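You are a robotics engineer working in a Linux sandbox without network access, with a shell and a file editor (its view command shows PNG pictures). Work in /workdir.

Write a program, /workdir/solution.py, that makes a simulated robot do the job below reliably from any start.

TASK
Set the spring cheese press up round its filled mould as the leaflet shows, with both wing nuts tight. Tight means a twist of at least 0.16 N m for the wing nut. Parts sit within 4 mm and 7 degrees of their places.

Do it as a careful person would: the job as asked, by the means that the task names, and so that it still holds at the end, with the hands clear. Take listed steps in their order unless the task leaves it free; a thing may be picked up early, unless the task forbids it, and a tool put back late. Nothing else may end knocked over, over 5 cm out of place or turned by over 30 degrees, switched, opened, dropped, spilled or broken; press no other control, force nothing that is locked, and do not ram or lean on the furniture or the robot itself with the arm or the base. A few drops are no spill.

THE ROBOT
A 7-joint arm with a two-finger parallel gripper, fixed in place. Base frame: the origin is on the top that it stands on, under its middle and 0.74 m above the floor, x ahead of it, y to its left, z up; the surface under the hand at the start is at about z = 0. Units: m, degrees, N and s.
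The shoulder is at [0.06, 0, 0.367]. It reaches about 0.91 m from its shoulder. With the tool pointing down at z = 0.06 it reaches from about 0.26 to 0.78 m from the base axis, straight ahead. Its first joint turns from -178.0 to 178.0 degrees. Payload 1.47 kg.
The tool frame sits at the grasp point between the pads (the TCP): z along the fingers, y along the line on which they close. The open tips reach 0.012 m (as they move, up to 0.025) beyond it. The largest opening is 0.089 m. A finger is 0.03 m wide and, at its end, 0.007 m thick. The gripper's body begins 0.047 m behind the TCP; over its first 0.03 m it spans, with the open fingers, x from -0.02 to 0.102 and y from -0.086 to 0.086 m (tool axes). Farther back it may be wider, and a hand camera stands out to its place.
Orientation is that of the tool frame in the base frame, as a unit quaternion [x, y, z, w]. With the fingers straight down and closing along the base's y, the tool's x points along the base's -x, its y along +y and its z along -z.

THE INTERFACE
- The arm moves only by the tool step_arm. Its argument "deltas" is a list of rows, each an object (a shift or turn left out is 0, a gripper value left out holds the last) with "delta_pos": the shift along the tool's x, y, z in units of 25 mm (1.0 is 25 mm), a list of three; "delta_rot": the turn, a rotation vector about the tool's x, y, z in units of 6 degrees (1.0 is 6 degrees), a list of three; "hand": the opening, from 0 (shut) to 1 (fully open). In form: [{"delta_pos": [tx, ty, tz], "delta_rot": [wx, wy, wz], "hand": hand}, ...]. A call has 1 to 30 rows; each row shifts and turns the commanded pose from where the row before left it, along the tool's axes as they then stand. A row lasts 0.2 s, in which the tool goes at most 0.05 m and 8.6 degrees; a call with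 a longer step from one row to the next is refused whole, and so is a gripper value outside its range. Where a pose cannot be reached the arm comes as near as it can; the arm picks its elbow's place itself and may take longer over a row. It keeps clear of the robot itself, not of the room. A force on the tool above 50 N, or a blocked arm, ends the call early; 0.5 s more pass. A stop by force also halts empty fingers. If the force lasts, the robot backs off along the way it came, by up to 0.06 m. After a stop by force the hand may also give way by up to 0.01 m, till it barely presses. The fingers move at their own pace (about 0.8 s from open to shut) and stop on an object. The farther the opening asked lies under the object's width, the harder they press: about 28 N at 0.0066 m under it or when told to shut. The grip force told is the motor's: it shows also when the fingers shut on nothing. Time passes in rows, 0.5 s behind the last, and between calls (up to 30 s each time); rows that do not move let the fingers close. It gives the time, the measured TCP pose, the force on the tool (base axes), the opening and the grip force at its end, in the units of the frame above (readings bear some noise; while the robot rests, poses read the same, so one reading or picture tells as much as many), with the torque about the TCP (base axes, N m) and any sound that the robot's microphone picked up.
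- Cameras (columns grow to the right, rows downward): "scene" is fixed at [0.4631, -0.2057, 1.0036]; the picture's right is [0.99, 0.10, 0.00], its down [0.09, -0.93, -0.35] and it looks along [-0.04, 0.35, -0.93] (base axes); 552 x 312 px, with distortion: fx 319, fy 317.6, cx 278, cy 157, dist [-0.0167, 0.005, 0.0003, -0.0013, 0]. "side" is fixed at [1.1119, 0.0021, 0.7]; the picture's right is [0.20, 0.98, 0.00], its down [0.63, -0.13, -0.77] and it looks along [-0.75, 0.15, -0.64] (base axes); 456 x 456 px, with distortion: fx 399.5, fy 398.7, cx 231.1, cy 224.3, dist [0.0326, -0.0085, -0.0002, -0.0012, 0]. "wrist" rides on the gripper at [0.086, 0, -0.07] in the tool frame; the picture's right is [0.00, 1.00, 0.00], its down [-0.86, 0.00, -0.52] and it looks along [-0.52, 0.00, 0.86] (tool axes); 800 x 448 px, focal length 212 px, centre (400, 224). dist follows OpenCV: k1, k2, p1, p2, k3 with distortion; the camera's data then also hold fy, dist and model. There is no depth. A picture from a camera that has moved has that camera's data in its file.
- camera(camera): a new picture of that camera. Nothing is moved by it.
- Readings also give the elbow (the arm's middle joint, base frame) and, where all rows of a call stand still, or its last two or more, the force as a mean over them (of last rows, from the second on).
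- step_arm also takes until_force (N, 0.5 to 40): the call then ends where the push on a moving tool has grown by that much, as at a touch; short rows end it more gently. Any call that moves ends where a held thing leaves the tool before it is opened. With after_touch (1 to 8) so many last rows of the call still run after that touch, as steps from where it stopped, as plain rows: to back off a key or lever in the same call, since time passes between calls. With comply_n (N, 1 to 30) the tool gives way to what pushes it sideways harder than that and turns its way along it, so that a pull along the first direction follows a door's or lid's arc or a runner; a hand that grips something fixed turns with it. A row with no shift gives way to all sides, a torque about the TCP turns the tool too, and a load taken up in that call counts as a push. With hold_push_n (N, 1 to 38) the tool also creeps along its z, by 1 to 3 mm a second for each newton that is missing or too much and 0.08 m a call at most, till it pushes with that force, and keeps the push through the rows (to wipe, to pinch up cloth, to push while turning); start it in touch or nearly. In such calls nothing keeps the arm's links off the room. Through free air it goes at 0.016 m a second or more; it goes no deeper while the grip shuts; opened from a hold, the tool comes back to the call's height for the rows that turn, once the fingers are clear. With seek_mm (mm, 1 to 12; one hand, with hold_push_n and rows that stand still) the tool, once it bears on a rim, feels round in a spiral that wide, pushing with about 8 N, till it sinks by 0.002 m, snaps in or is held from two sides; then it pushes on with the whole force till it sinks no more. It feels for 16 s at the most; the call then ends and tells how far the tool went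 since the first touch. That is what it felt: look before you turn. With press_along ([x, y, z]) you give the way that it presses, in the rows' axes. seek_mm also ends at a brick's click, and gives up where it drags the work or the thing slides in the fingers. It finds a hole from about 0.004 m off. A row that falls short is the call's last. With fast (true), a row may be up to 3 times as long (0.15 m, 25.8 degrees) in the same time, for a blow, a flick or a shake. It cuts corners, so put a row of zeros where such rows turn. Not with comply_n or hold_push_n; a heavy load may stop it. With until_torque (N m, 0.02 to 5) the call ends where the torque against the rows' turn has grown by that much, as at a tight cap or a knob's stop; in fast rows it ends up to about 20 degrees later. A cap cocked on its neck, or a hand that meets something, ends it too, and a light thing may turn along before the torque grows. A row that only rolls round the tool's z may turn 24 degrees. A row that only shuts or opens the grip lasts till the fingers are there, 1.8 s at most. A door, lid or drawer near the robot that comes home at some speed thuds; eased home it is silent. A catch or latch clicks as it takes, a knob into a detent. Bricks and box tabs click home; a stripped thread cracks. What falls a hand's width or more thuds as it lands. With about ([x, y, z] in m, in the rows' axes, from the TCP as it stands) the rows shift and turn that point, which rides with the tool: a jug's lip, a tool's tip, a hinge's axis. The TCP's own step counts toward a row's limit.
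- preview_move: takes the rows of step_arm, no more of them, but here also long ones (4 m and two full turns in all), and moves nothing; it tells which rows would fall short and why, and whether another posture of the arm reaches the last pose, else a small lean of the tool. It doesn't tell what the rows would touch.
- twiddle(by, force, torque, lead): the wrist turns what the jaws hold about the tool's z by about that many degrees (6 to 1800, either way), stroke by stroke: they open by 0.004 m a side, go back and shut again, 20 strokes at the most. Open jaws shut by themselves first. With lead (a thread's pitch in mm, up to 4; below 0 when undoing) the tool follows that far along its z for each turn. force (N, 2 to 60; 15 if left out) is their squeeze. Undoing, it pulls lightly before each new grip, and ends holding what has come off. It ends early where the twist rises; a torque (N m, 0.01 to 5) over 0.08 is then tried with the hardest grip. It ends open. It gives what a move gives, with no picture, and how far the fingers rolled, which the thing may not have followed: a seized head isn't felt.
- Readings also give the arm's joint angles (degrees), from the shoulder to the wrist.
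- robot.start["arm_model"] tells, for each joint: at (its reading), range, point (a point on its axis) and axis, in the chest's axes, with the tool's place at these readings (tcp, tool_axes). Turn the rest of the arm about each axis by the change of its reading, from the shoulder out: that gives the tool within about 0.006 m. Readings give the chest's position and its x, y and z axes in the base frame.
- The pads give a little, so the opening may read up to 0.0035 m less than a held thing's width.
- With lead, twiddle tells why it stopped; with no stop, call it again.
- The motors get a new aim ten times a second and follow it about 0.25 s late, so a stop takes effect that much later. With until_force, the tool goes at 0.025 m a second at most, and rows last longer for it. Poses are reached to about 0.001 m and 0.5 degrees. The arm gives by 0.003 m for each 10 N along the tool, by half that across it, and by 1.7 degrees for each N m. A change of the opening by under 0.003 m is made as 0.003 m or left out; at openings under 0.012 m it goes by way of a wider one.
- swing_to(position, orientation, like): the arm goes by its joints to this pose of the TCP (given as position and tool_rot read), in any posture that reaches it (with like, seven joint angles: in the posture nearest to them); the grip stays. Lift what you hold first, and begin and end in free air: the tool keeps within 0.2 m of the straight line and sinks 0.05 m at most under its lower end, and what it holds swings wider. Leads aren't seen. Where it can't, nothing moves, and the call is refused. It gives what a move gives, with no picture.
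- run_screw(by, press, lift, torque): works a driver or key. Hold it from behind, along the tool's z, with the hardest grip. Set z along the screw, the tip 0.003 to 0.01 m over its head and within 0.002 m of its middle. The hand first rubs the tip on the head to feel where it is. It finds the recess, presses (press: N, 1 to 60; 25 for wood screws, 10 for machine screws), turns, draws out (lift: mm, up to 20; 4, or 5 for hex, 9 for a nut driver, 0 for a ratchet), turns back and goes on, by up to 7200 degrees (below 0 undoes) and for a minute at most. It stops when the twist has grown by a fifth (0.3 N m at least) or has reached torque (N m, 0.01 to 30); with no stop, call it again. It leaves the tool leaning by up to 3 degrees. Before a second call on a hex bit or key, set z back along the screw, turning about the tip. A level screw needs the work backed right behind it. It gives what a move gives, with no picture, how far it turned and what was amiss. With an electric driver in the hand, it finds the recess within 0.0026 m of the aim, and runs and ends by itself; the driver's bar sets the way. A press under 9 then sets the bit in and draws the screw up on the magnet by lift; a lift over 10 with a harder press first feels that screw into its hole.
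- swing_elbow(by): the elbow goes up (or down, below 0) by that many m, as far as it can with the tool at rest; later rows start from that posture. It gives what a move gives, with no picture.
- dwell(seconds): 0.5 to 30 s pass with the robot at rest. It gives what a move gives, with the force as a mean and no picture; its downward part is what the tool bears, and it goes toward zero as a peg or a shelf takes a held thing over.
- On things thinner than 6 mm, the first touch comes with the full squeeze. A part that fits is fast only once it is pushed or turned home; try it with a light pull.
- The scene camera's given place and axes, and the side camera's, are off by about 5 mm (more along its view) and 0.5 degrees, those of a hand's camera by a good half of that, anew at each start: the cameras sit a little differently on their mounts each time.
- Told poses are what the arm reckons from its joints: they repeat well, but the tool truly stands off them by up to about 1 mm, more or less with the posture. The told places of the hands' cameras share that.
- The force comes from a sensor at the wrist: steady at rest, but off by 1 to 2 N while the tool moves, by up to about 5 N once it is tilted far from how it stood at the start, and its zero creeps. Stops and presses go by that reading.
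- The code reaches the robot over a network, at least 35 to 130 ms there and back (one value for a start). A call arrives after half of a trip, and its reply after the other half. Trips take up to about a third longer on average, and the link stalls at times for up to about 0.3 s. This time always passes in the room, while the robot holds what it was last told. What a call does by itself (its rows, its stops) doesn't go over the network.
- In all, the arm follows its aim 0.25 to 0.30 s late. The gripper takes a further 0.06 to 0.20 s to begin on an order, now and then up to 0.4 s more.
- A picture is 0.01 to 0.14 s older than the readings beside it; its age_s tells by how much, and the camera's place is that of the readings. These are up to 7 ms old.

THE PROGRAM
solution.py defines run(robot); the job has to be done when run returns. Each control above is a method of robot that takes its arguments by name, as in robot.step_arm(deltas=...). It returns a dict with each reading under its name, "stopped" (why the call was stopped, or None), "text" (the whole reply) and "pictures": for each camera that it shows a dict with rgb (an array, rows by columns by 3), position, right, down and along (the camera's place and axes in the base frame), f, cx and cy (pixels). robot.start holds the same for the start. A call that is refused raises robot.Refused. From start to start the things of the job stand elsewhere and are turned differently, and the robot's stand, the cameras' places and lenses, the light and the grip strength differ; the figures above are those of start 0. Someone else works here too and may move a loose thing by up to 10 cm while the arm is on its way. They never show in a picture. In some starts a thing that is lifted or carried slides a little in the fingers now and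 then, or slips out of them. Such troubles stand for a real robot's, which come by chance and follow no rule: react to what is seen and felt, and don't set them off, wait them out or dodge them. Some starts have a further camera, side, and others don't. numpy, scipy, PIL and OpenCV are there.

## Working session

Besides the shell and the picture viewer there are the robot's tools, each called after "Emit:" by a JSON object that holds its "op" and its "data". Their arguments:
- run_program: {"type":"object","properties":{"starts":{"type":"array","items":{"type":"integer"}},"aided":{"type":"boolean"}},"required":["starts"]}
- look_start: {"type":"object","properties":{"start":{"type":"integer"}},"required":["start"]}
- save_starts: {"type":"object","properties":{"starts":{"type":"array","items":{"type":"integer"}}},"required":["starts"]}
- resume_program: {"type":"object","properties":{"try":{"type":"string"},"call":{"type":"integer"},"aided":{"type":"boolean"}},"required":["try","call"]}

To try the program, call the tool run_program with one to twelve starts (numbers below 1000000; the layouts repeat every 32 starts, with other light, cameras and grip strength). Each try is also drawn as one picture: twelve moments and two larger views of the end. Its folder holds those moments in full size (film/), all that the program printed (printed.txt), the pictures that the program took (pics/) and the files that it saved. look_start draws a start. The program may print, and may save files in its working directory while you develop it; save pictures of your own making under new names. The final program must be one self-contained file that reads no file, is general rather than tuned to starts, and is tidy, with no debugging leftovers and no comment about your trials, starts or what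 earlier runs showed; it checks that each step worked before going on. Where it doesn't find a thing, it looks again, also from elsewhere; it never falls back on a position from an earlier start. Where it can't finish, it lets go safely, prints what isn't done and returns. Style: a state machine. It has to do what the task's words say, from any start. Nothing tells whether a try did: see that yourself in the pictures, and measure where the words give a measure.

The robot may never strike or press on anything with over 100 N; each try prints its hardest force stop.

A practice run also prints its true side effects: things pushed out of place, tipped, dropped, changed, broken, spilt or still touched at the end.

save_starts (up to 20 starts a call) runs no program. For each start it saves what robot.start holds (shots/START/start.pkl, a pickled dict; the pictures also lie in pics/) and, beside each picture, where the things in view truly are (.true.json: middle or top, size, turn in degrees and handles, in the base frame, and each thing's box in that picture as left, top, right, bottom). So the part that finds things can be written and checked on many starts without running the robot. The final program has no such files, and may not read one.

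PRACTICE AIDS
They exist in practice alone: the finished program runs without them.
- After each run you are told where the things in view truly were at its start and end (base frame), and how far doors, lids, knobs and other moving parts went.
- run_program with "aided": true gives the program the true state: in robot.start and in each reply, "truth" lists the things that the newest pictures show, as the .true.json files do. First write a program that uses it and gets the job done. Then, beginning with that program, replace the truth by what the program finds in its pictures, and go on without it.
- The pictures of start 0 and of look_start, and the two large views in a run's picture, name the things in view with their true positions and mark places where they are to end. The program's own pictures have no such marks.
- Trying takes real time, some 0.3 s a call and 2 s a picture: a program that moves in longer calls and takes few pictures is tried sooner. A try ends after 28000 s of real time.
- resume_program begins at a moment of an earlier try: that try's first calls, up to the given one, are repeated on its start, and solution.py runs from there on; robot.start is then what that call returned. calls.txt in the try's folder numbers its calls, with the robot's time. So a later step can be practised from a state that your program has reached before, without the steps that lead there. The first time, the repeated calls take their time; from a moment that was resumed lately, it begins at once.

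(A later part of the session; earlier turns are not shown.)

```bash
cd /workdir && cat src/a_geo.py
```

```text
"""Sets a spring cheese press up round its mould and tightens both wing nuts.

Every part is found with the hand's camera, by fitting a model of its shape to the pictures. Grasps and arm
postures are chosen against a model of the obstacles. A state machine (Job) works through the leaflet's steps,
checks each one, and fetches a part again if it was moved or has slipped.
"""
from dataclasses import dataclass, field
from functools import lru_cache

import cv2
import numpy as np
from scipy import ndimage, optimize, spatial
from scipy.spatial.transform import Rotation

MM = 1e-3
UP = np.array([0.0, 0.0, 1.0])
FLAT = np.array([1.0, 1.0, 0.0])


class Setback(Exception):
    """A step did not work; it may be tried again."""


# ---------------------------------------------------------------- geometry

def rot(vector):
    return cv2.Rodrigues(np.asarray(vector, float))[0]


def rotvec(R):
    return Rotation.from_matrix(R).as_rotvec()


def spin(degrees):
    return rot(UP * np.radians(degrees))


def level(degrees):
    return spin(degrees)[:, 0]


def heading(vector):
    return np.degrees(np.arctan2(vector[1], vector[0]))


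def wrap(degrees, period=360):
    return (degrees + period / 2) % period - period / 2


def apart(a, b):
    return float(np.hypot(a[0] - b[0], a[1] - b[1]))


def down(yaw, tilt=0):
    """Tool axes: x heads for yaw, and the fingers lean from straight down toward x by tilt."""
    return spin(yaw) @ np.diag([1.0, -1.0, -1.0]) @ rot([0, np.radians(tilt), 0])


@dataclass
class Pose:
    p: np.ndarray
    R: np.ndarray = field(default_factory=lambda: np.eye(3))

    def __matmul__(self, other):
        return Pose(self(other.p), self.R @ other.R)

    def __call__(self, points):
        return np.asarray(points) @ self.R.T + self.p

    def inverse(self):
        return Pose(-self.p @ self.R, self.R.T)

    def shifted(self, shift):
        return Pose(self.p + shift, self.R)

    def turned(self, turn, about):
        return Pose(about + turn @ (self.p - about), turn @ self.R)

    @property
    def yaw(self):
        return heading(self.R[:, 0])

    @property
    def lean(self):
        return np.degrees(np.arccos(np.clip(self.R[2, 2], -1, 1)))


# ---------------------------------------------------------------- the press

@dataclass(frozen=True)
class Kind:
    """A part's size. Its frame lies in the middle of its underside, with z up and x along its length."""
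    name: str
    length: float
    width: float
    height: float
    held_width: float = 0    # of the place where the jaws take it
    opening: float = 0       # of the jaws on their way to it
    tips_at: float = 0       # height of the finger tips on it
    mouth: float = 0         # height at which it meets what it is fitted to
    seat: float = 0          # height of its underside in the finished press

    @property
    def is_round(self):
        return self.length == self.width


BASE = Kind("base", 0.230, 0.144, 0.032)
DISH = Kind("drip dish", 0.108, 0.108, 0.020, 0.005, 0.024, 0.009, 0.042, 0.032)
MOULD = Kind("mould", 0.084, 0.084, 0.072, 0.084, 0.089, 0.040, 0.041, 0.035)
FOLLOWER = Kind("follower", 0.076, 0.076, 0.044, 0.034, 0.052, 0.024, 0.107, 0.081)
BAR = Kind("cross bar", 0.216, 0.030, 0.018, 0.030, 0.048, 0.005, 0.193, 0.125)
SPRING = Kind("spring", 0.015, 0.015, 0.028, 0.015, 0.032, 0.006, 0.193, 0.143)
COLLAR = Kind("collar", 0.024, 0.024, 0.009, 0.024, 0.040, 0.0015, 0.193, 0.171)
NUT = Kind("wing nut", 0.042, 0.016, 0.021, 0.016, 0.034, 0.003, 0.193, 0.188)
LEAFLET = Kind("leaflet", 0.420, 0.193, 0.265)

ROD_AT, ROD_RADIUS, ROD_TOP = 0.088, 0.004, 0.193
PEG_AT = 0.043
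PITCH = 1.25 * MM
KNOB_RADIUS, DISC_HEIGHT = 0.017, 0.012
LEAFLET_RUN = 0.165


def resting(kind, spot, yaw, lying=False):
    """The pose of a part that stands or lies on the table with its middle over a spot."""
    pose = Pose(spot * FLAT, spin(yaw))
    return pose @ Pose(np.array([0, kind.height, kind.width]) / 2, rot([np.pi / 2, 0, 0])) if lying else pose


def ways_to_rest(kind, spot):
    """Poses that a small part may have at a spot, in steps of 45 degrees."""
    standing = range(0, 45 if kind.is_round else 180, 45)
    lying = range(0, {NUT: 360, SPRING: 180}.get(kind, 0), 45)
    return [resting(kind, spot, yaw) for yaw in standing] + [resting(kind, spot, yaw, lying=True) for yaw in lying]


@dataclass(eq=False)
class Part:
    kind: Kind
    pose: Pose = None
    rod: int = 0             # -1 or 1 for a part that goes on one rod
    fitted: bool = False
    tight: bool = False
    strokes: int = 0         # half turns that a nut has had

    @property
    def upright(self):
        return self.pose.lean < 20

    @property
    def middle(self):
        return self.pose(UP * self.kind.height / 2)

    @property
    def on_table(self):
        return self.middle[2] < max(self.kind.height, 0.02)

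    def at_rest(self):
        """The nearest pose in which the part rests on the table."""
        yaw = self.pose.yaw if self.pose.lean < 45 else heading(self.pose.R[:, 2]) + 90
        return resting(self.kind, self.middle, yaw, lying=self.pose.lean >= 45)

    def hull(self):
        """Points round the part's bottom and top, in its own frame."""
        kind = self.kind
        if kind.is_round:
            angles = np.linspace(0, 2 * np.pi, 16, endpoint=False)
            outline = np.c_[np.cos(angles), np.sin(angles)] * kind.width / 2
        else:
            outline = np.array([(x * kind.length, y * kind.width) for x in np.linspace(-0.5, 0.5, 11) for y in (-0.5, 0.5)])
        top = outline * (2 * KNOB_RADIUS / kind.width if kind is FOLLOWER else 1)
        return np.vstack([np.c_[outline, np.zeros(len(outline))], np.c_[top, np.full(len(top), kind.height)]])

    def solids(self):
        kind, pose = self.kind, self.pose
        top = pose(self.hull())[:, 2].max()
        if not self.upright:
            size = max(kind.length, kind.height) / 2
            return [post(self.middle, size, top)]
        if kind is BASE:
            return [slab(pose, kind.length, kind.width, top)] + \
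                [post(pose([side * ROD_AT, 0, 0]), ROD_RADIUS, ROD_TOP) for side in (-1, 1)] + \
                [post(pose([x * PEG_AT, y * PEG_AT, 0]), 0.003, 0.041) for x in (-1, 1) for y in (-1, 1)]
        if kind is FOLLOWER:
            return [post(pose.p, kind.width / 2, pose.p[2] + DISC_HEIGHT), post(pose.p, KNOB_RADIUS, top)]
        return [post(pose.p, kind.width / 2, top) if kind.is_round else slab(pose, kind.length, kind.width, top)]


# ---------------------------------------------------------------- obstacles

def post(at, radius, top):
    return at[0], at[1], 0, 0, 0, radius, top


def slab(pose, length, width, top):
    return pose.p[0], pose.p[1], np.radians(pose.yaw), length / 2, width / 2, 0, top


STAND_PLATE = slab(Pose(np.array([0.003, 0.045, 0])), 0.266, 0.340, 0.100)
STAND_POST = post((-0.09, 0.17), 0.045, 1.0)
ARM_FOOT = post((0.06, 0), 0.065, 0.45)
LINK_OBSTACLES = (STAND_PLATE, post((-0.09, 0.17), 0.005, 1.0))    # the robot itself gives the post its berth
LAST_AZIMUTH = 85         # the forearm is clear of the post up to here


def gaps(solids, points):
    """Distance of each point from the nearest solid. A solid is a rounded box that rises from the table."""
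    x, y, yaw, a, b, radius, top = np.array(solids).T
    dx, dy = points[..., :1] - x, points[..., 1:2] - y
    u = np.abs(dx * np.cos(yaw) + dy * np.sin(yaw)) - a
    v = np.abs(dy * np.cos(yaw) - dx * np.sin(yaw)) - b
    beside = np.hypot(np.maximum(u, 0), np.maximum(v, 0)) + np.minimum(np.maximum(u, v), 0) - radius
    above = points[..., 2:] - top
    outside = np.hypot(np.maximum(beside, 0), np.maximum(above, 0))
    return (outside + np.minimum(np.maximum(beside, above), 0)).min(-1)


class World:
    """Where things are believed to be."""

    def __init__(self):
        self.base, self.leaflet = Part(BASE), Part(LEAFLET)
        self.steps = [Part(kind) for kind in (DISH, MOULD, FOLLOWER, BAR)] + \
            [Part(kind, rod=rod) for kind in (SPRING, COLLAR, NUT) for rod in (1, -1)]
        self.mould, self.nuts = self.steps[1], self.steps[-2:]
        self.bare_spots = np.zeros((0, 4))    # places on the table, each with the radius that is clear of unknown things

    def known(self, but=()):
        return [part for part in [self.base] + self.steps if part.pose is not None and part not in but]

    def seat(self, part):
        if part.kind is FOLLOWER and self.mould.fitted:
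            return self.mould.pose @ Pose(UP * (FOLLOWER.seat - MOULD.seat))
        return self.base.pose @ Pose(np.array([part.rod * ROD_AT, 0, part.kind.seat]))

    def seated(self, part):
        """Whether a part is in its place; a nut may be anywhere on its way down the thread."""
        seat = self.seat(part)
        above = part.pose.p[2] - seat.p[2]
        return apart(part.pose.p, seat.p) < 3.3 * MM and part.pose.lean < 6 and (-13 if part.kind is NUT else -4) * MM < above < 4 * MM

    def place(self, part, pose):
        """Notes a part's pose; what is fitted to the base goes with it."""
        if part is self.base and part.pose is not None:
            for other in self.steps:
                if other.fitted:
                    other.pose = pose @ part.pose.inverse() @ other.pose
        part.pose = pose

    def room(self, balls, but=(), fixed=(STAND_PLATE, STAND_POST, ARM_FOOT)):
        """The least distance of balls (..., n, 4) from everything on the table."""
        points = balls[..., :3]
        gap = gaps([solid for part in self.known(but) for solid in part.solids()] + list(fixed), points)
        pose = self.leaflet.pose
        if pose is not None:
            slope = np.array([0, -LEAFLET.height, LEAFLET_RUN]) / np.hypot(LEAFLET.height, LEAFLET_RUN)
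            face = (pose.inverse()(points) + [0, LEAFLET.width / 2, 0]) @ slope
            card = gaps([slab(pose, LEAFLET.length, LEAFLET.width, LEAFLET.height)], points)
            wall = gaps([slab(pose @ Pose(np.array([0, 0.62, 0])), 3, 1, 2)], points)
            gap = np.minimum(gap, np.minimum(np.maximum(card, face), wall))
        return (gap - balls[..., 3]).min(-1)


# ---------------------------------------------------------------- the robot's shape

FULL_OPENING = 0.089
PAD_HALF = 0.015


def tip_reach(opening):
    return np.interp(opening, [0, 0.022, 0.045, 0.067, 0.089], [0.0242, 0.025, 0.0233, 0.019, 0.012])


def finger_balls(opening):
    tip, pad = tip_reach(opening), opening / 2
    rows = [(0.0115, pad + 0.0035, tip - 0.0035, 0.0035), (0.010, pad + 0.005, tip - 0.015, 0.005),
            (0.009, pad + 0.007, tip - 0.030, 0.007), (0.007, pad + 0.011, tip - 0.046, 0.011),
            (0.006, pad + 0.026, tip - 0.061, 0.013), (0.006, 0.046 + 0.31 * opening, -0.068, 0.014)]
    return np.array([(i * x, side * y, z, r) for x, y, z, r in rows for i in (-1, 0, 1) for side in (-1, 1)])


PALM_BALLS = np.array(
    [(x, y, -0.055, 0.008) for x in (-0.013, 0, 0.013) for y in np.linspace(-0.042, 0.042, 7)] +
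    [(0, y, z, r) for y in (-0.026, 0, 0.026) for z, r in ((-0.078, 0.028), (-0.100, 0.031))] +
    [(0, y, -0.128, 0.039) for y in (-0.015, 0.015)] +
    [(0, 0, z, 0.046) for z in np.linspace(-0.16, -0.26, 5)] +
    [(-0.040, y, z, 0.018) for y in (-0.010, 0.010) for z in (-0.098, -0.122)] +
    [(0.086, 0, -0.072, 0.021), (0.066, 0, -0.092, 0.011), (0.048, 0, -0.108, 0.011),
     (0, 0.048, -0.162, 0.014)])


def carried(balls, pose):
    return np.c_[pose(balls[:, :3]), balls[:, 3]]


class Kinematics:
    """The arm's chain of joints; angles are in radians."""
    TURN_SCALE = 0.3

    def __init__(self, start):
        model, chest = start["arm_model"], np.array(start["chest position"])
        self.at, self.limits = np.radians(model["at"]), np.radians(model["range"])
        self.points = np.array(model["point"]) + chest
        self.axes = np.array(model["axis"]) / np.linalg.norm(model["axis"], axis=1)[:, None]
        self.tool = Pose(np.array(model["tcp"]) + chest, Rotation.from_matrix(np.transpose(model["tool_axes"])).as_matrix())
        self.shoulder = self.points[1]

    def azimuth(self, point):
        return heading(point - self.shoulder)

    def around(self, azimuth, radius, height):
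        return self.shoulder * FLAT + radius * level(azimuth) + UP * height

    def chain(self, q):
        link, points, axes = Pose(np.zeros(3)), [], []
        for point, axis, change in zip(self.points, self.axes, q - self.at):
            points.append(link(point))
            axes.append(link.R @ axis)
            turn = rot(axis * change)
            link = link @ Pose(point - turn @ point, turn)
        return link @ self.tool, np.array(points), np.array(axes)

    def forward(self, q):
        return self.chain(q)[0]

    def link_balls(self, q):
        _, points, axes = self.chain(q)
        elbow, wrist = points[3], points[5]
        balls = [(*(wrist - axes[4] * back), 0.055) for back in (0.06, 0.12, 0.18, 0.24, 0.30)]
        balls += [(*(wrist + axes[5] * side - axes[4] * back), 0.05) for side in (-0.05, 0, 0.05) for back in (0, 0.06)]
        return np.array(balls + [(*elbow, 0.085)])

    def toward(self, q, pose, weights=1.0):
        """One least-motion step toward a pose: new joints, the error before it, and the Jacobian."""
        now, points, axes = self.chain(q)
        error = np.r_[pose.p - now.p, self.TURN_SCALE * rotvec(pose.R @ now.R.T)]
        J = np.vstack([np.cross(axes, now.p - points).T, self.TURN_SCALE * axes.T]) * weights
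        step = weights * (J.T @ np.linalg.solve(J @ J.T + 2e-5 * np.eye(6), error))
        step *= min(1, 0.4 / (np.abs(step).max() + 1e-9))
        return np.clip(q + step, self.limits[:, 0] + 0.06, self.limits[:, 1] - 0.06), np.linalg.norm(error), J

    def solve(self, pose, elbow=0):
        """Joints that reach the pose with the third joint at elbow degrees, or None."""
        azimuth = self.azimuth(pose.p)
        roll = wrap(azimuth - heading(np.cross(UP, pose.R[:, 1])))
        q = np.radians([azimuth - 0.8 * elbow, 25, elbow, 115, 0, 40, roll])
        for _ in range(40):
            q, error, _ = self.toward(q, pose, np.array([1, 1, 0, 1, 0.5, 1, 1]))
            if error < 0.3 * MM:
                return q
        return None

    def glide(self, q, shift):
        """Joints after a straight shift as the robot makes it (None if out of reach), and how freely it goes."""
        start, freedom = self.forward(q), 1.0
        for part in np.linspace(0, 1, 2 + int(np.linalg.norm(shift) / 0.02)):
            for _ in range(3):
                q, error, J = self.toward(q, start.shifted(shift * part))
            if error > MM:
                return None, 0
            freedom = min(freedom, np.linalg.svd(J, compute_uv=False)[-1])
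        return q, freedom
```

```bash
cd /workdir && cat src/b_arm.py
```

```text
# ---------------------------------------------------------------- moving

class Arm:
    """The robot's controls, in terms of poses in the base frame."""

    def __init__(self, robot):
        self.robot, self.kin = robot, Kinematics(robot.start)
        self.read(robot.start)
        self.aim = self.pose

    def read(self, reply):
        self.pose = Pose(np.array(reply["position"], float), Rotation.from_quat(reply["tool_rot"]).as_matrix())
        self.q = np.radians(reply["joint angles"])
        self.force, self.torque = np.array(reply["wrist_force"]), np.array(reply["torque"])
        self.width, self.stopped = reply["width"], reply["stopped"]

    def follow(self, poses, **options):
        """Goes through the poses, one a row. Returns whether it got to the last one."""
        for first in range(0, len(poses), 30):
            rows = []
            for pose in poses[first:first + 30]:
                step, self.aim = self.aim.inverse() @ pose, pose
                rows.append({"delta_pos": (step.p / 0.025).tolist(), "delta_rot": (np.degrees(rotvec(step.R)) / 6).tolist()})
            self.read(self.robot.step_arm(deltas=rows, **options))
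            if self.stopped or "hold_push_n" in options or "comply_n" in options:
                self.aim = self.pose
            if self.stopped:
                return False
        return np.linalg.norm(self.pose.p - self.aim.p) < 4 * MM

    def move(self, goal, pace=0.03, **options):
        """Goes straight to a pose, by pace metres a row at the most."""
        start, turn = self.aim, rotvec(goal.R @ self.aim.R.T)
        count = int(max(np.linalg.norm(goal.p - start.p) / pace, np.degrees(np.linalg.norm(turn)) / 6)) + 1
        parts = np.arange(1, count + 1) / count
        return self.follow([Pose(start.p + (goal.p - start.p) * t, rot(turn * t) @ start.R) for t in parts], **options)

    def shift(self, shift, pace=0.03, **options):
        return self.move(self.aim.shifted(shift), pace, **options)

    def twist(self, degrees, about, pace=22, **options):
        """Turns clockwise round the upright line through a point."""
        count = int(abs(degrees) / pace) + 1
        parts = np.arange(1, count + 1) / count
        return self.follow([self.aim.turned(spin(-degrees * t), about) for t in parts], **options)

    def swing(self, q, goal=None):
        """Goes by the joints to a posture, in legs short enough to stay on the direct way."""
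        start = self.q
        legs = int(np.abs(q - start)[:6].max() / np.radians(45)) + 1
        for leg in range(1, legs + 1):
            posture = start + (q - start) * leg / legs
            pose = goal if goal is not None and leg == legs else self.kin.forward(posture)
            self.read(self.robot.swing_to(position=pose.p.tolist(), like=np.degrees(posture).tolist(),
                                          orientation=Rotation.from_matrix(pose.R).as_quat().tolist()))
            self.aim = self.pose if self.stopped else pose
            if self.stopped:
                raise Setback("the arm was stopped on its way")

    def set_jaws(self, opening):
        self.read(self.robot.step_arm(deltas=[{"hand": float(np.clip(opening / FULL_OPENING, 0, 1))}]))

    def rest(self):
        self.read(self.robot.dwell(seconds=0.5))

    def picture(self):
        return self.robot.camera(camera="wrist")["pictures"]["wrist"]


# ---------------------------------------------------------------- planning

@dataclass
class Option:
    """A pose that the hand might take, and the way to it."""
    pose: Pose
    opening: float
    cost: float = 0.0
    width: float = 0.0       # of the part between the jaws
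    rise: float = 0.10       # the hand comes down to the pose from this far above it
    above: np.ndarray = None  # the joints up there


def pinch(yaw, tilt, point, width, most_rise):
    """The tool pose for a grip over a point, with the lowest corner of the finger tips at the point's height.

    Tilted tips slope up from that corner; over the point they are no more than most_rise higher."""
    slope = np.sin(np.radians(abs(tilt)))
    inset = min(PAD_HALF, most_rise / max(slope, 1e-6))
    R = down(yaw, tilt)
    return Pose(point + UP * inset * slope + R[:, 0] * np.sign(tilt) * (PAD_HALF - inset) - R[:, 2] * tip_reach(width), R)


class Planner:
    TILTS = (0, -10, 10, -20, 20, -30, 30, 38, -40, 46, -50, 55)
    LEAST_ROOM, GOOD_ROOM = 3 * MM, 20 * MM

    def __init__(self, kin, world):
        self.kin, self.world = kin, world
        self.random = np.random.default_rng(0)
        self.variety = 0         # after setbacks, costs are blurred so that other options get a turn

    def grasps(self, part):
        """Ways to take a part from the table."""
        kind, pose, options = part.kind, part.pose, []

        def add(yaw, tilt, point, width, opening, most_rise, cost=0.0):
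            options.append(Option(pinch(yaw, tilt, point, width, most_rise), opening, cost + abs(tilt) / 10, width))
            if opening > width + 0.012:
                options.append(Option(options[-1].pose, width + 0.009, options[-1].cost + 2, width))

        for tilt in self.TILTS:
            if not part.upright:
                axis = heading(pose.R[:, 2])
                for yaw in (axis, axis + 180):
                    add(yaw, tilt, pose(UP * 0.016) * FLAT, kind.length, kind.length + 0.016, 2 * MM)
                    add(yaw + 90, tilt, part.middle * FLAT, kind.height, kind.height + 0.018, 6 * MM, 1 + abs(tilt) / 10)
                continue
            for yaw in range(0, 360, 15) if kind.is_round else (pose.yaw, pose.yaw + 180):
                places = [(0, 0)]
                if kind is DISH:
                    places = [(side * (DISH.width / 2 - 1.5 * MM) * level(yaw + 90), 0) for side in (-1, 1)]
                if kind is BAR:
                    places = [(along * pose.R[:, 0], abs(along) / 0.015) for along in (0, -0.03, 0.03, -0.055, 0.055)]
                for aside, cost in places:
                    add(yaw, tilt, pose.p + UP * kind.tips_at + aside, kind.held_width, kind.opening, min(5 * MM, kind.height / 4), cost)
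        return options

    def righting_grasps(self, part):
        """Ways to take a lying part so that a tilt of the hand stands it up, with the fingers clear of its underside."""
        kind, axis = part.kind, part.pose.R[:, 2]
        tilts, along = ((0,), 0.025) if kind is NUT else ((-20, -25), 0.022)
        options = []
        for tilt in tilts:
            R = down(heading(axis), tilt)
            tips = part.pose(UP * along) * FLAT + UP * PAD_HALF * np.sin(np.radians(-tilt))
            options.append(Option(Pose(tips - R[:, 2] * tip_reach(kind.length), R), kind.length + 0.012, width=kind.length))
        return options

    def placings(self, part, hold, seat, yaws):
        """Ways to bring a held part to a seat; hold is its pose in the tool frame."""
        kind = part.kind
        rise = max(kind.mouth, ROD_TOP if kind in (DISH, MOULD) else 0) + 0.03 - kind.seat
        opening = min(kind.held_width + 0.012, FULL_OPENING)
        return [Option((seat @ hold.inverse()).turned(spin(yaw), seat.p), opening, rise=rise) for yaw in yaws]

    def rank(self, options, part=None, but=()):
        """Drops options that bring the hand too near to something, and sorts the rest by cost."""
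        fingers = np.array([carried(finger_balls(option.opening), option.pose) for option in options])
        palms = np.array([carried(PALM_BALLS, option.pose) for option in options])
        over_table = (palms[..., 2] - palms[..., 3]).min(-1)
        room = np.minimum(self.world.room(fingers, [part, *but]), np.minimum(self.world.room(palms, but) - 3 * MM, over_table))
        for option, gap in zip(options, room):
            option.cost += max(0, self.GOOD_ROOM - gap) / (4 * MM) + self.variety * self.random.random()
        return sorted((option for option, gap in zip(options, room) if gap > self.LEAST_ROOM), key=lambda option: option.cost)

    def posture(self, option):
        """Finds the arm's posture for an option. Returns its added cost, or None if there is none."""
        if np.linalg.norm(option.pose(-0.247 * UP) - self.kin.shoulder) > 0.725:
            return None
        for elbow in (0, 60, -60):
            q = self.kin.solve(option.pose, elbow)
            if q is None:
                continue
            links = self.kin.link_balls(q)
            if min(self.world.room(links, fixed=LINK_OBSTACLES), (links[:, 2] - links[:, 3]).min()) < 0.012:
                continue
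            option.above, freedom = self.kin.glide(q, UP * option.rise)
            if freedom > (0.06 if q[3] > np.pi / 2 else 0.025):
                return abs(elbow) / 40 + 0.1 / freedom + 2 * (max(abs(q[6]), abs(option.above[6])) / np.radians(160)) ** 4
        return None

    def best(self, options, part=None, but=(), suits=lambda option: True):
        chosen, least = None, np.inf
        for option in self.rank(options, part, but) if options else ():
            if option.cost + 1 > least:
                break
            extra = self.posture(option)
            if extra is not None and option.cost + extra < least and suits(option):
                chosen, least = option, option.cost + extra
        return chosen

    def room_along(self, postures, balls, but):
        """The least room that the hand (balls, in the tool frame) and the arm have on a way through joint space."""
        hands, links = [], []
        for a, b in zip(postures, postures[1:]):
            for t in np.linspace(0, 1, 2 + int(np.abs(b - a).max() / np.radians(2))):
                hands.append(carried(balls, self.kin.forward(a + (b - a) * t)))
                links.append(self.kin.link_balls(a + (b - a) * t))
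        hands, links = np.array(hands), np.array(links)
        over_table = min((group[..., 2] - group[..., 3]).min() for group in (hands, links))
        return min(self.world.room(hands, but).min(), self.world.room(links, but, LINK_OBSTACLES).min(), over_table)

    def route(self, q, goal, balls, but):
        """The lowest clear way from one posture to another: the rise at its start and end, and the postures between."""
        kin = self.kin
        ends = [kin.forward(q), kin.forward(goal)]
        routes = []
        for height in (0, 0.14, 0.20, 0.26, 0.30, 0.34):
            rises = [max(0, height - end.p[2]) for end in ends]
            (first, _), (last, _) = kin.glide(q, UP * rises[0]), kin.glide(goal, UP * rises[1])
            if first is None or last is None:
                continue
            lofts = []
            for end in ends:
                azimuth = min(kin.azimuth(end.p), LAST_AZIMUTH)
                yaw = heading(np.cross(UP, end.R[:, 1]))
                lofts.append(kin.solve(Pose(kin.around(azimuth, 0.42, 0.36), down(yaw))))
            for middle in ([], lofts):
                if all(posture is not None for posture in middle):
                    room = self.room_along([first, *middle, last], balls, but)
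                    routes.append((room, rises, middle + [last]))
                    if room > 0.025:
                        return routes[-1][1:]
        if routes and max(route[0] for route in routes) > 0.008:
            return max(routes, key=lambda route: route[0])[1:]
        raise Setback("there is no clear way for the arm")
```

```bash
cd /workdir && cat src/d_job.py
```

```text
# ---------------------------------------------------------------- the job

TIGHT = 0.23              # N m, with a margin over the twist that is asked
STROKE_OPENING = 0.056    # clears the wings
# Turn from the base's azimuth, reach, roll and tilt of the hand.
VIEWPOINTS = ((-35, 0.36, -60, 0), (-30, 0.43, 0, 31), (0, 0.46, 0, 31), (30, 0.43, 0, 31), (35, 0.36, 60, 0))


class Job:
    """The state machine. Each state is a method that returns the next state, or None at the end."""
    MOST_SETBACKS = 8        # in one step
    MOST_GRASPS = 8

    def __init__(self, robot):
        self.robot, self.world, self.arm = robot, World(), Arm(robot)
        self.planner, self.eyes = Planner(self.arm.kin, self.world), Eyes(self.arm, self.world)
        self.part = None      # the part being worked on
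        self.hold = None      # its pose in the tool frame while it is held
        self.grasp = None     # how it is taken
        self.then = None      # the state that follows the grasp
        self.fitting = None   # how it is put in
        self.setbacks = self.grasps = self.surveys = 0

    def run(self):
        state = self.survey
        while state:
            try:
                trace("STATE", state.__name__, self.part and self.part.kind.name)
                state = state()
            except (Setback, self.robot.Refused) as trouble:
                trace("SETBACK", trouble)
                print(f"{state.__name__}: {trouble}")
                self.setbacks += 1
                self.planner.variety = self.setbacks / 2
                if state == self.finish:
                    break
                state = self.recover if self.setbacks < self.MOST_SETBACKS else self.finish
        undone = [f"{part.kind.name} not fitted" for part in self.world.steps if not part.fitted] + \
            ["wing nut not tight" for nut in self.world.nuts if not nut.tight]
        print("Not done: " + ", ".join(undone) if undone else "The press is set up, and both wing nuts are tight.")

    # ------------------------------------------------------------ going places

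    def travel(self, goal, q):
        """Takes the hand, with what it holds, to a pose in free air."""
        arm = self.arm
        balls, but = np.vstack([finger_balls(arm.width), PALM_BALLS]), []
        if self.hold is not None:
            points = self.hold(self.part.hull())
            balls, but = np.vstack([balls, np.c_[points, np.zeros(len(points))]]), [self.part]
        (rise, fall), postures = self.planner.route(arm.q, q, balls, but)
        if rise > MM and not arm.shift(UP * rise) and self.hold is not None:
            self.check_hold()
        for posture in postures[:-1]:
            arm.swing(posture)
        arm.swing(postures[-1], goal.shifted(UP * fall))
        if fall > MM:
            self.go(goal)

    def go(self, goal, pace=0.03, **options):
        if not self.arm.move(goal, pace, **options):
            raise Setback("the hand did not get there")

    def go_above(self, option):
        self.travel(option.pose.shifted(UP * option.rise), option.above)

    # ------------------------------------------------------------ holding

    def squeezed(self):
        """The opening that is asked of the jaws for a firm grip."""
        return max(0.0, self.grasp.width - 0.012)

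    def holding(self):
        return self.hold is not None and self.arm.width > self.squeezed() + 2.5 * MM

    def check_hold(self):
        if not self.holding() or abs(self.arm.width - self.grasp.width) > 4 * MM:
            raise Setback(f"the {self.part.kind.name} has slipped")

    def let_go(self, opening, rise):
        self.part.pose, self.hold = self.arm.pose @ self.hold, None
        self.arm.set_jaws(opening)
        self.arm.shift(UP * rise)

    def best_fitting(self, hold):
        part, seat = self.part, self.world.seat(self.part)
        options = self.planner.placings(part, hold, seat, (0, 180) if part.kind is BAR else range(0, 360, 15))
        for option in options:
            option.cost = 2 * abs(option.pose.R[:, 1] @ seat.R[:, 1]) if part.rod else 0
        nested = [other for other in self.world.steps if other.kind is MOULD and part.kind is FOLLOWER]
        return self.planner.best(options, but=[part] + nested)

    def best_setting_down(self, hold, attitudes):
        """Where and how to put the held part on a bare spot of the table, in one of the given (axes, cost)."""
        hull, spots = self.part.hull(), self.world.bare_spots
        room = self.world.room(np.c_[spots, np.zeros(len(spots))][:, None], [self.part]) - self.part.kind.length / 2
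        reach = np.linalg.norm((spots - self.arm.kin.shoulder)[:, :2], axis=1)
        costs = np.abs(reach - 0.52) / 0.05 + np.maximum(0, 0.14 - room) / 0.02
        options = []
        for index in [index for index in np.argsort(costs) if room[index] > 0.02][:12]:
            for R, cost in attitudes:
                resting = Pose(spots[index] - UP * (hull @ R[2]).min(), R)
                options += [Option((resting @ hold.inverse()).turned(spin(yaw), spots[index]),
                                   min(self.grasp.width + 0.012, FULL_OPENING), costs[index] + cost) for yaw in range(0, 360, 30)]
        return self.planner.best(options, but=[self.part])

    def set_down(self, attitudes):
        option = self.best_setting_down(self.hold, attitudes)
        if option is None:
            raise Setback(f"there is no place to set the {self.part.kind.name} down")
        self.go_above(option)
        self.go(option.pose.shifted(UP * 0.025))
        self.arm.move(option.pose.shifted(-UP * 2 * MM), 2 * MM, until_force=3)
        self.let_go(option.opening, option.rise)

    def over_seat(self, height):
        """The tool pose, headed as it is now, that holds the part upright over its seat at a height."""
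        seat, now = self.world.seat(self.part), self.arm.aim @ self.hold
        yaw = now.yaw + wrap(seat.yaw - now.yaw, 180) if self.part.kind is BAR else now.yaw
        return Pose(seat.p * FLAT + UP * height, spin(yaw)) @ self.hold.inverse()

    def held_height(self):
        return (self.arm.pose @ self.hold).p[2]

    # ------------------------------------------------------------ states: finding

    def survey(self):
        """Looks over the table from several places, other ones each time."""
        arm, kin, base = self.arm, self.arm.kin, self.world.base
        arm.set_jaws(FULL_OPENING)
        views = [self.eyes.look()]
        if base.pose is None:
            self.eyes.glance(views[0])
        middle = kin.azimuth((base.pose or arm.pose).p)
        aside = (0, 1, -1)[self.surveys % 3]
        self.surveys += 1
        for turn, reach, roll, tilt in VIEWPOINTS[::1 if kin.azimuth(arm.pose.p) < middle else -1]:
            azimuth = min(middle + turn + 12 * aside, LAST_AZIMUTH)
            pose = Pose(kin.around(azimuth, reach - 0.02 * abs(aside), 0.31), down(azimuth + roll + 25 * aside, tilt))
            q = kin.solve(pose)
            if q is not None:
                self.travel(pose, q)
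                views.append(self.eyes.look())
        self.eyes.search(views)
        return self.choose

    def choose(self):
        """Takes up the first step of the leaflet that is not done."""
        world = self.world
        todo = [part for part in world.steps if not part.fitted]
        if not todo:
            return self.tighten
        for part in (world.base, world.leaflet, todo[0]):
            if part.pose is None:
                raise Setback(f"the {part.kind.name} is not in sight")
        if any(part.pose is None for part in todo) and self.surveys < 3:
            return self.survey
        self.part = todo[0]
        return self.plan

    # ------------------------------------------------------------ states: fetching

    def plan(self):
        """Chooses the grasp: one that fits the part, else one that stands it up, else one that moves it somewhere better."""
        part, planner = self.part, self.planner
        self.grasps += 1
        if self.grasps > self.MOST_GRASPS:
            self.grasps = 0
            raise Setback(f"the {part.kind.name} cannot be taken the right way")
        if part.upright:
            self.then = self.carry
            self.grasp = planner.best(planner.grasps(part), part,
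                                      suits=lambda option: self.best_fitting(option.pose.inverse() @ part.pose))
        else:
            self.then = self.stand_up
            self.grasp = planner.best(planner.righting_grasps(part), part)
        if self.grasp is None:
            self.then = self.relocate
            self.grasp = planner.best(planner.grasps(part), part)
        if self.grasp is None:
            raise Setback(f"there is no room to take the {part.kind.name}")
        return self.pick

    def pick(self):
        arm, part, grasp = self.arm, self.part, self.grasp
        arm.set_jaws(grasp.opening)
        self.go_above(grasp)
        pose = grasp.pose
        for rise in (max(0.03, part.kind.height - part.kind.tips_at + 0.012), 0):
            before = part.pose
            self.eyes.find(part, self.eyes.look())
            turn = 0 if part.kind.is_round and part.upright else wrap(part.pose.yaw - before.yaw)
            if apart(before.p, part.pose.p) > 8 * MM or abs(turn) > 12 or abs(before.lean - part.pose.lean) > 30:
                return self.plan
            pose = pose.turned(spin(turn), before.p).shifted((part.pose.p - before.p) * FLAT)
            self.go(pose.shifted(UP * rise), until_force=8)
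        arm.set_jaws(self.squeezed())
        if abs(arm.width - grasp.width) > min(4 * MM, grasp.width / 2):
            arm.set_jaws(grasp.opening)
            raise Setback(f"the jaws missed the {part.kind.name}")
        self.hold = arm.pose.inverse() @ part.pose
        self.go(arm.aim.shifted(UP * 0.025), 0.015)
        overhang = 0.02 - gaps([STAND_PLATE], part.pose(part.hull())).min()
        if overhang > 0:
            self.go(arm.aim.shifted(level(heading(part.pose.p - [*STAND_PLATE[:2], 0])) * 1.4 * overhang))
        self.check_hold()
        return self.then

    def relocate(self):
        self.set_down([(self.part.pose.R, 0)])
        self.eyes.find(self.part, self.eyes.look())
        return self.plan

    def stand_up(self):
        """Tips the lying part most of the way onto its underside; its weight does the rest."""
        part = self.part
        axis = np.cross(part.pose.R[:, 2], UP)
        turns = (75, 70, 65) if part.kind is NUT else (90, 85, 80)
        self.set_down([(rot(axis * np.radians(turn)) @ part.pose.R, (90 - turn) / 3) for turn in turns])
        part.pose = Pose(part.pose.p * FLAT, spin(part.pose.yaw))
        self.eyes.find(part, self.eyes.look())
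        return self.plan

    def carry(self):
        self.fitting = self.best_fitting(self.hold)
        if self.fitting is None:
            raise Setback(f"there is no room to fit the {self.part.kind.name}")
        self.go_above(self.fitting)
        return self.align

    # ------------------------------------------------------------ states: fitting

    def align(self):
        """Sees the base and the held part in one picture, and brings the part over its seat."""
        base = self.world.base
        for height in (0.015, 0.004):
            self.check_hold()
            view, before = self.eyes.look(), base.pose
            self.hold = self.eyes.in_hand(self.part, self.hold, view)
            self.eyes.find(base, view)
            if apart(before.p, base.pose.p) > 8 * MM or abs(wrap(base.pose.yaw - before.yaw)) > 5:
                return self.carry
            if (self.arm.pose @ self.hold).lean > 20:
                raise Setback(f"the {self.part.kind.name} has turned in the fingers")
            self.go(self.over_seat(self.part.kind.mouth + height), until_force=8)
        return self.enter

    def enter(self):
        """Lowers the held part through the mouth of its seat, feeling round for the way in if it catches."""
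        arm, kind = self.arm, self.part.kind
        inside = max(kind.mouth - 6 * MM, kind.seat)
        ahead = heading(np.cross(UP, arm.pose.R[:, 1]))
        probes = [(0, 0)] + [(radius, angle) for radius, count in ((1.3, 6), (2.6, 10)) for angle in np.arange(count) * 360 / count]
        for radius, angle in sorted(probes, key=lambda probe: probe[0] * (2 - abs(level(probe[1])[0]))):
            self.check_hold()
            aside = level(ahead + angle) * radius * MM
            arm.move(self.over_seat(kind.mouth + 3 * MM).shifted(aside))
            arm.move(self.over_seat(inside - MM).shifted(aside), MM, until_force=7)
            trace("LOWER", radius, angle, (arm.pose @ self.hold).p, arm.force)
            if self.held_height() < inside + 2 * MM:
                return self.start_thread if kind is NUT else self.lower
            arm.shift(UP * 4 * MM)
        raise Setback(f"the {kind.name} does not go in")

    def lower(self):
        """Takes the part down to its seat and lets go; on the rods it may slide the rest of the way."""
        arm, seat = self.arm, self.part.kind.seat
        for _ in range(3):
            if self.held_height() > seat + 8 * MM:
                arm.shift(UP * (seat + 6 * MM - self.held_height()), 5 * MM, until_force=10)
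            if seat + 2 * MM < self.held_height() < seat + 8 * MM:
                arm.shift(UP * (seat - MM - self.held_height()), 1.5 * MM, until_force=4)
        self.let_go(self.fitting.opening, self.fitting.rise)
        return self.check_fit

    def start_thread(self):
        self.arm.twist(120, (self.arm.pose @ self.hold).p, pace=12, hold_push_n=4)
        self.let_go(STROKE_OPENING, 0.04)
        return self.check_fit

    def check_fit(self):
        if not self.eyes.on_seat(self.part, self.eyes.look()):
            raise Setback(f"the {self.part.kind.name} is not in its place")
        self.part.fitted = True
        self.setbacks = self.grasps = self.planner.variety = 0
        return self.choose

    # ------------------------------------------------------------ states: tightening

    def tighten(self):
        """Runs the nuts down by turns, so that the cross bar stays level."""
        loose = [nut for nut in self.world.nuts if not nut.tight]
        if not loose:
            return self.finish
        self.part = min(loose, key=lambda nut: nut.strokes)
        if self.part.strokes > 40:
            raise Setback("the wing nut does not get tight")
        return self.run_down

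    def run_down(self):
        """Turns a nut by its boss, half a turn at a stroke, till it meets the collar."""
        arm, nut = self.arm, self.part
        axis = self.world.seat(nut).p * FLAT

        def grip(yaw):
            return Pose(axis + UP * (nut.pose.p[2] + 4 * MM + tip_reach(NUT.width)), down(yaw + wrap(nut.pose.yaw - yaw, 180)))

        option = Option(grip(arm.kin.azimuth(axis) + 90), STROKE_OPENING, rise=0.04)
        if self.planner.posture(option) is None:
            raise Setback("the wing nut is out of reach")
        arm.set_jaws(STROKE_OPENING)
        self.go_above(option)
        if not self.eyes.on_seat(nut, self.eyes.look()):
            nut.fitted = False
            raise Setback("the wing nut is not on its rod")
        axis = self.world.seat(nut).p * FLAT
        self.go(grip(option.pose.yaw), until_force=6)
        for stroke in range(4):
            if stroke:
                arm.twist(-180, axis)
            arm.set_jaws(0)
            if abs(arm.width - NUT.width) > 3 * MM:
                arm.set_jaws(STROKE_OPENING)
                raise Setback("the jaws missed the wing nut")
            start, nut.strokes = arm.pose.yaw, nut.strokes + 1
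            if not arm.twist(180, axis, pace=12, until_torque=0.1):
                nut.tight = self.snug(axis)
            trace("STROKE", nut.rod, arm.torque, arm.force, arm.width, nut.tight, round(wrap(start - arm.pose.yaw - 90) + 90))
            nut.pose = Pose(nut.pose.p - UP * PITCH / 2, spin(arm.pose.yaw))
            interrupted = abs(wrap(start - 180 - arm.pose.yaw)) > 5
            axis = axis + arm.force * FLAT * 0.03 * MM
            arm.set_jaws(STROKE_OPENING)
            if nut.tight or interrupted:
                break
        arm.shift(UP * 0.04)
        return self.tighten

    def snug(self, axis):
        """Turns on in small steps, in which the pads come to bear on the wings. Returns whether the nut is tight."""
        for _ in range(22):
            self.arm.twist(2.5, axis)
            trace("SNUG", self.arm.torque, self.arm.force, self.arm.width)
            if self.arm.torque[2] > TIGHT:
                return True
        return False

    # ------------------------------------------------------------ states: trouble and the end

    def get_clear(self):
        """Lifts the hand off whatever it is at."""
        arm = self.arm
        arm.rest()
        if not self.holding():
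            self.hold = None
        top = ROD_TOP if gaps(self.world.base.solids(), arm.pose.p) < 0.25 else 0.08
        arm.aim = arm.pose
        arm.shift(UP * np.clip(top + 0.07 - arm.pose.p[2], 0, 0.25), 0.015)

    def recover(self):
        if self.world.base.pose is not None:
            self.get_clear()
        if self.hold is not None:
            if self.setbacks == 1 and self.then == self.carry:
                return self.carry
            self.set_down([(self.part.pose.R, 0)])
        return self.survey

    def finish(self):
        """Leaves the hand empty and clear of the press."""
        if self.world.base.pose is not None:
            self.get_clear()
        if self.hold is not None:
            self.set_down([(self.part.pose.R, 0)])
        self.arm.shift(UP * max(0, 0.32 - self.arm.pose.p[2]))


def run(robot):
    Job(robot).run()
```

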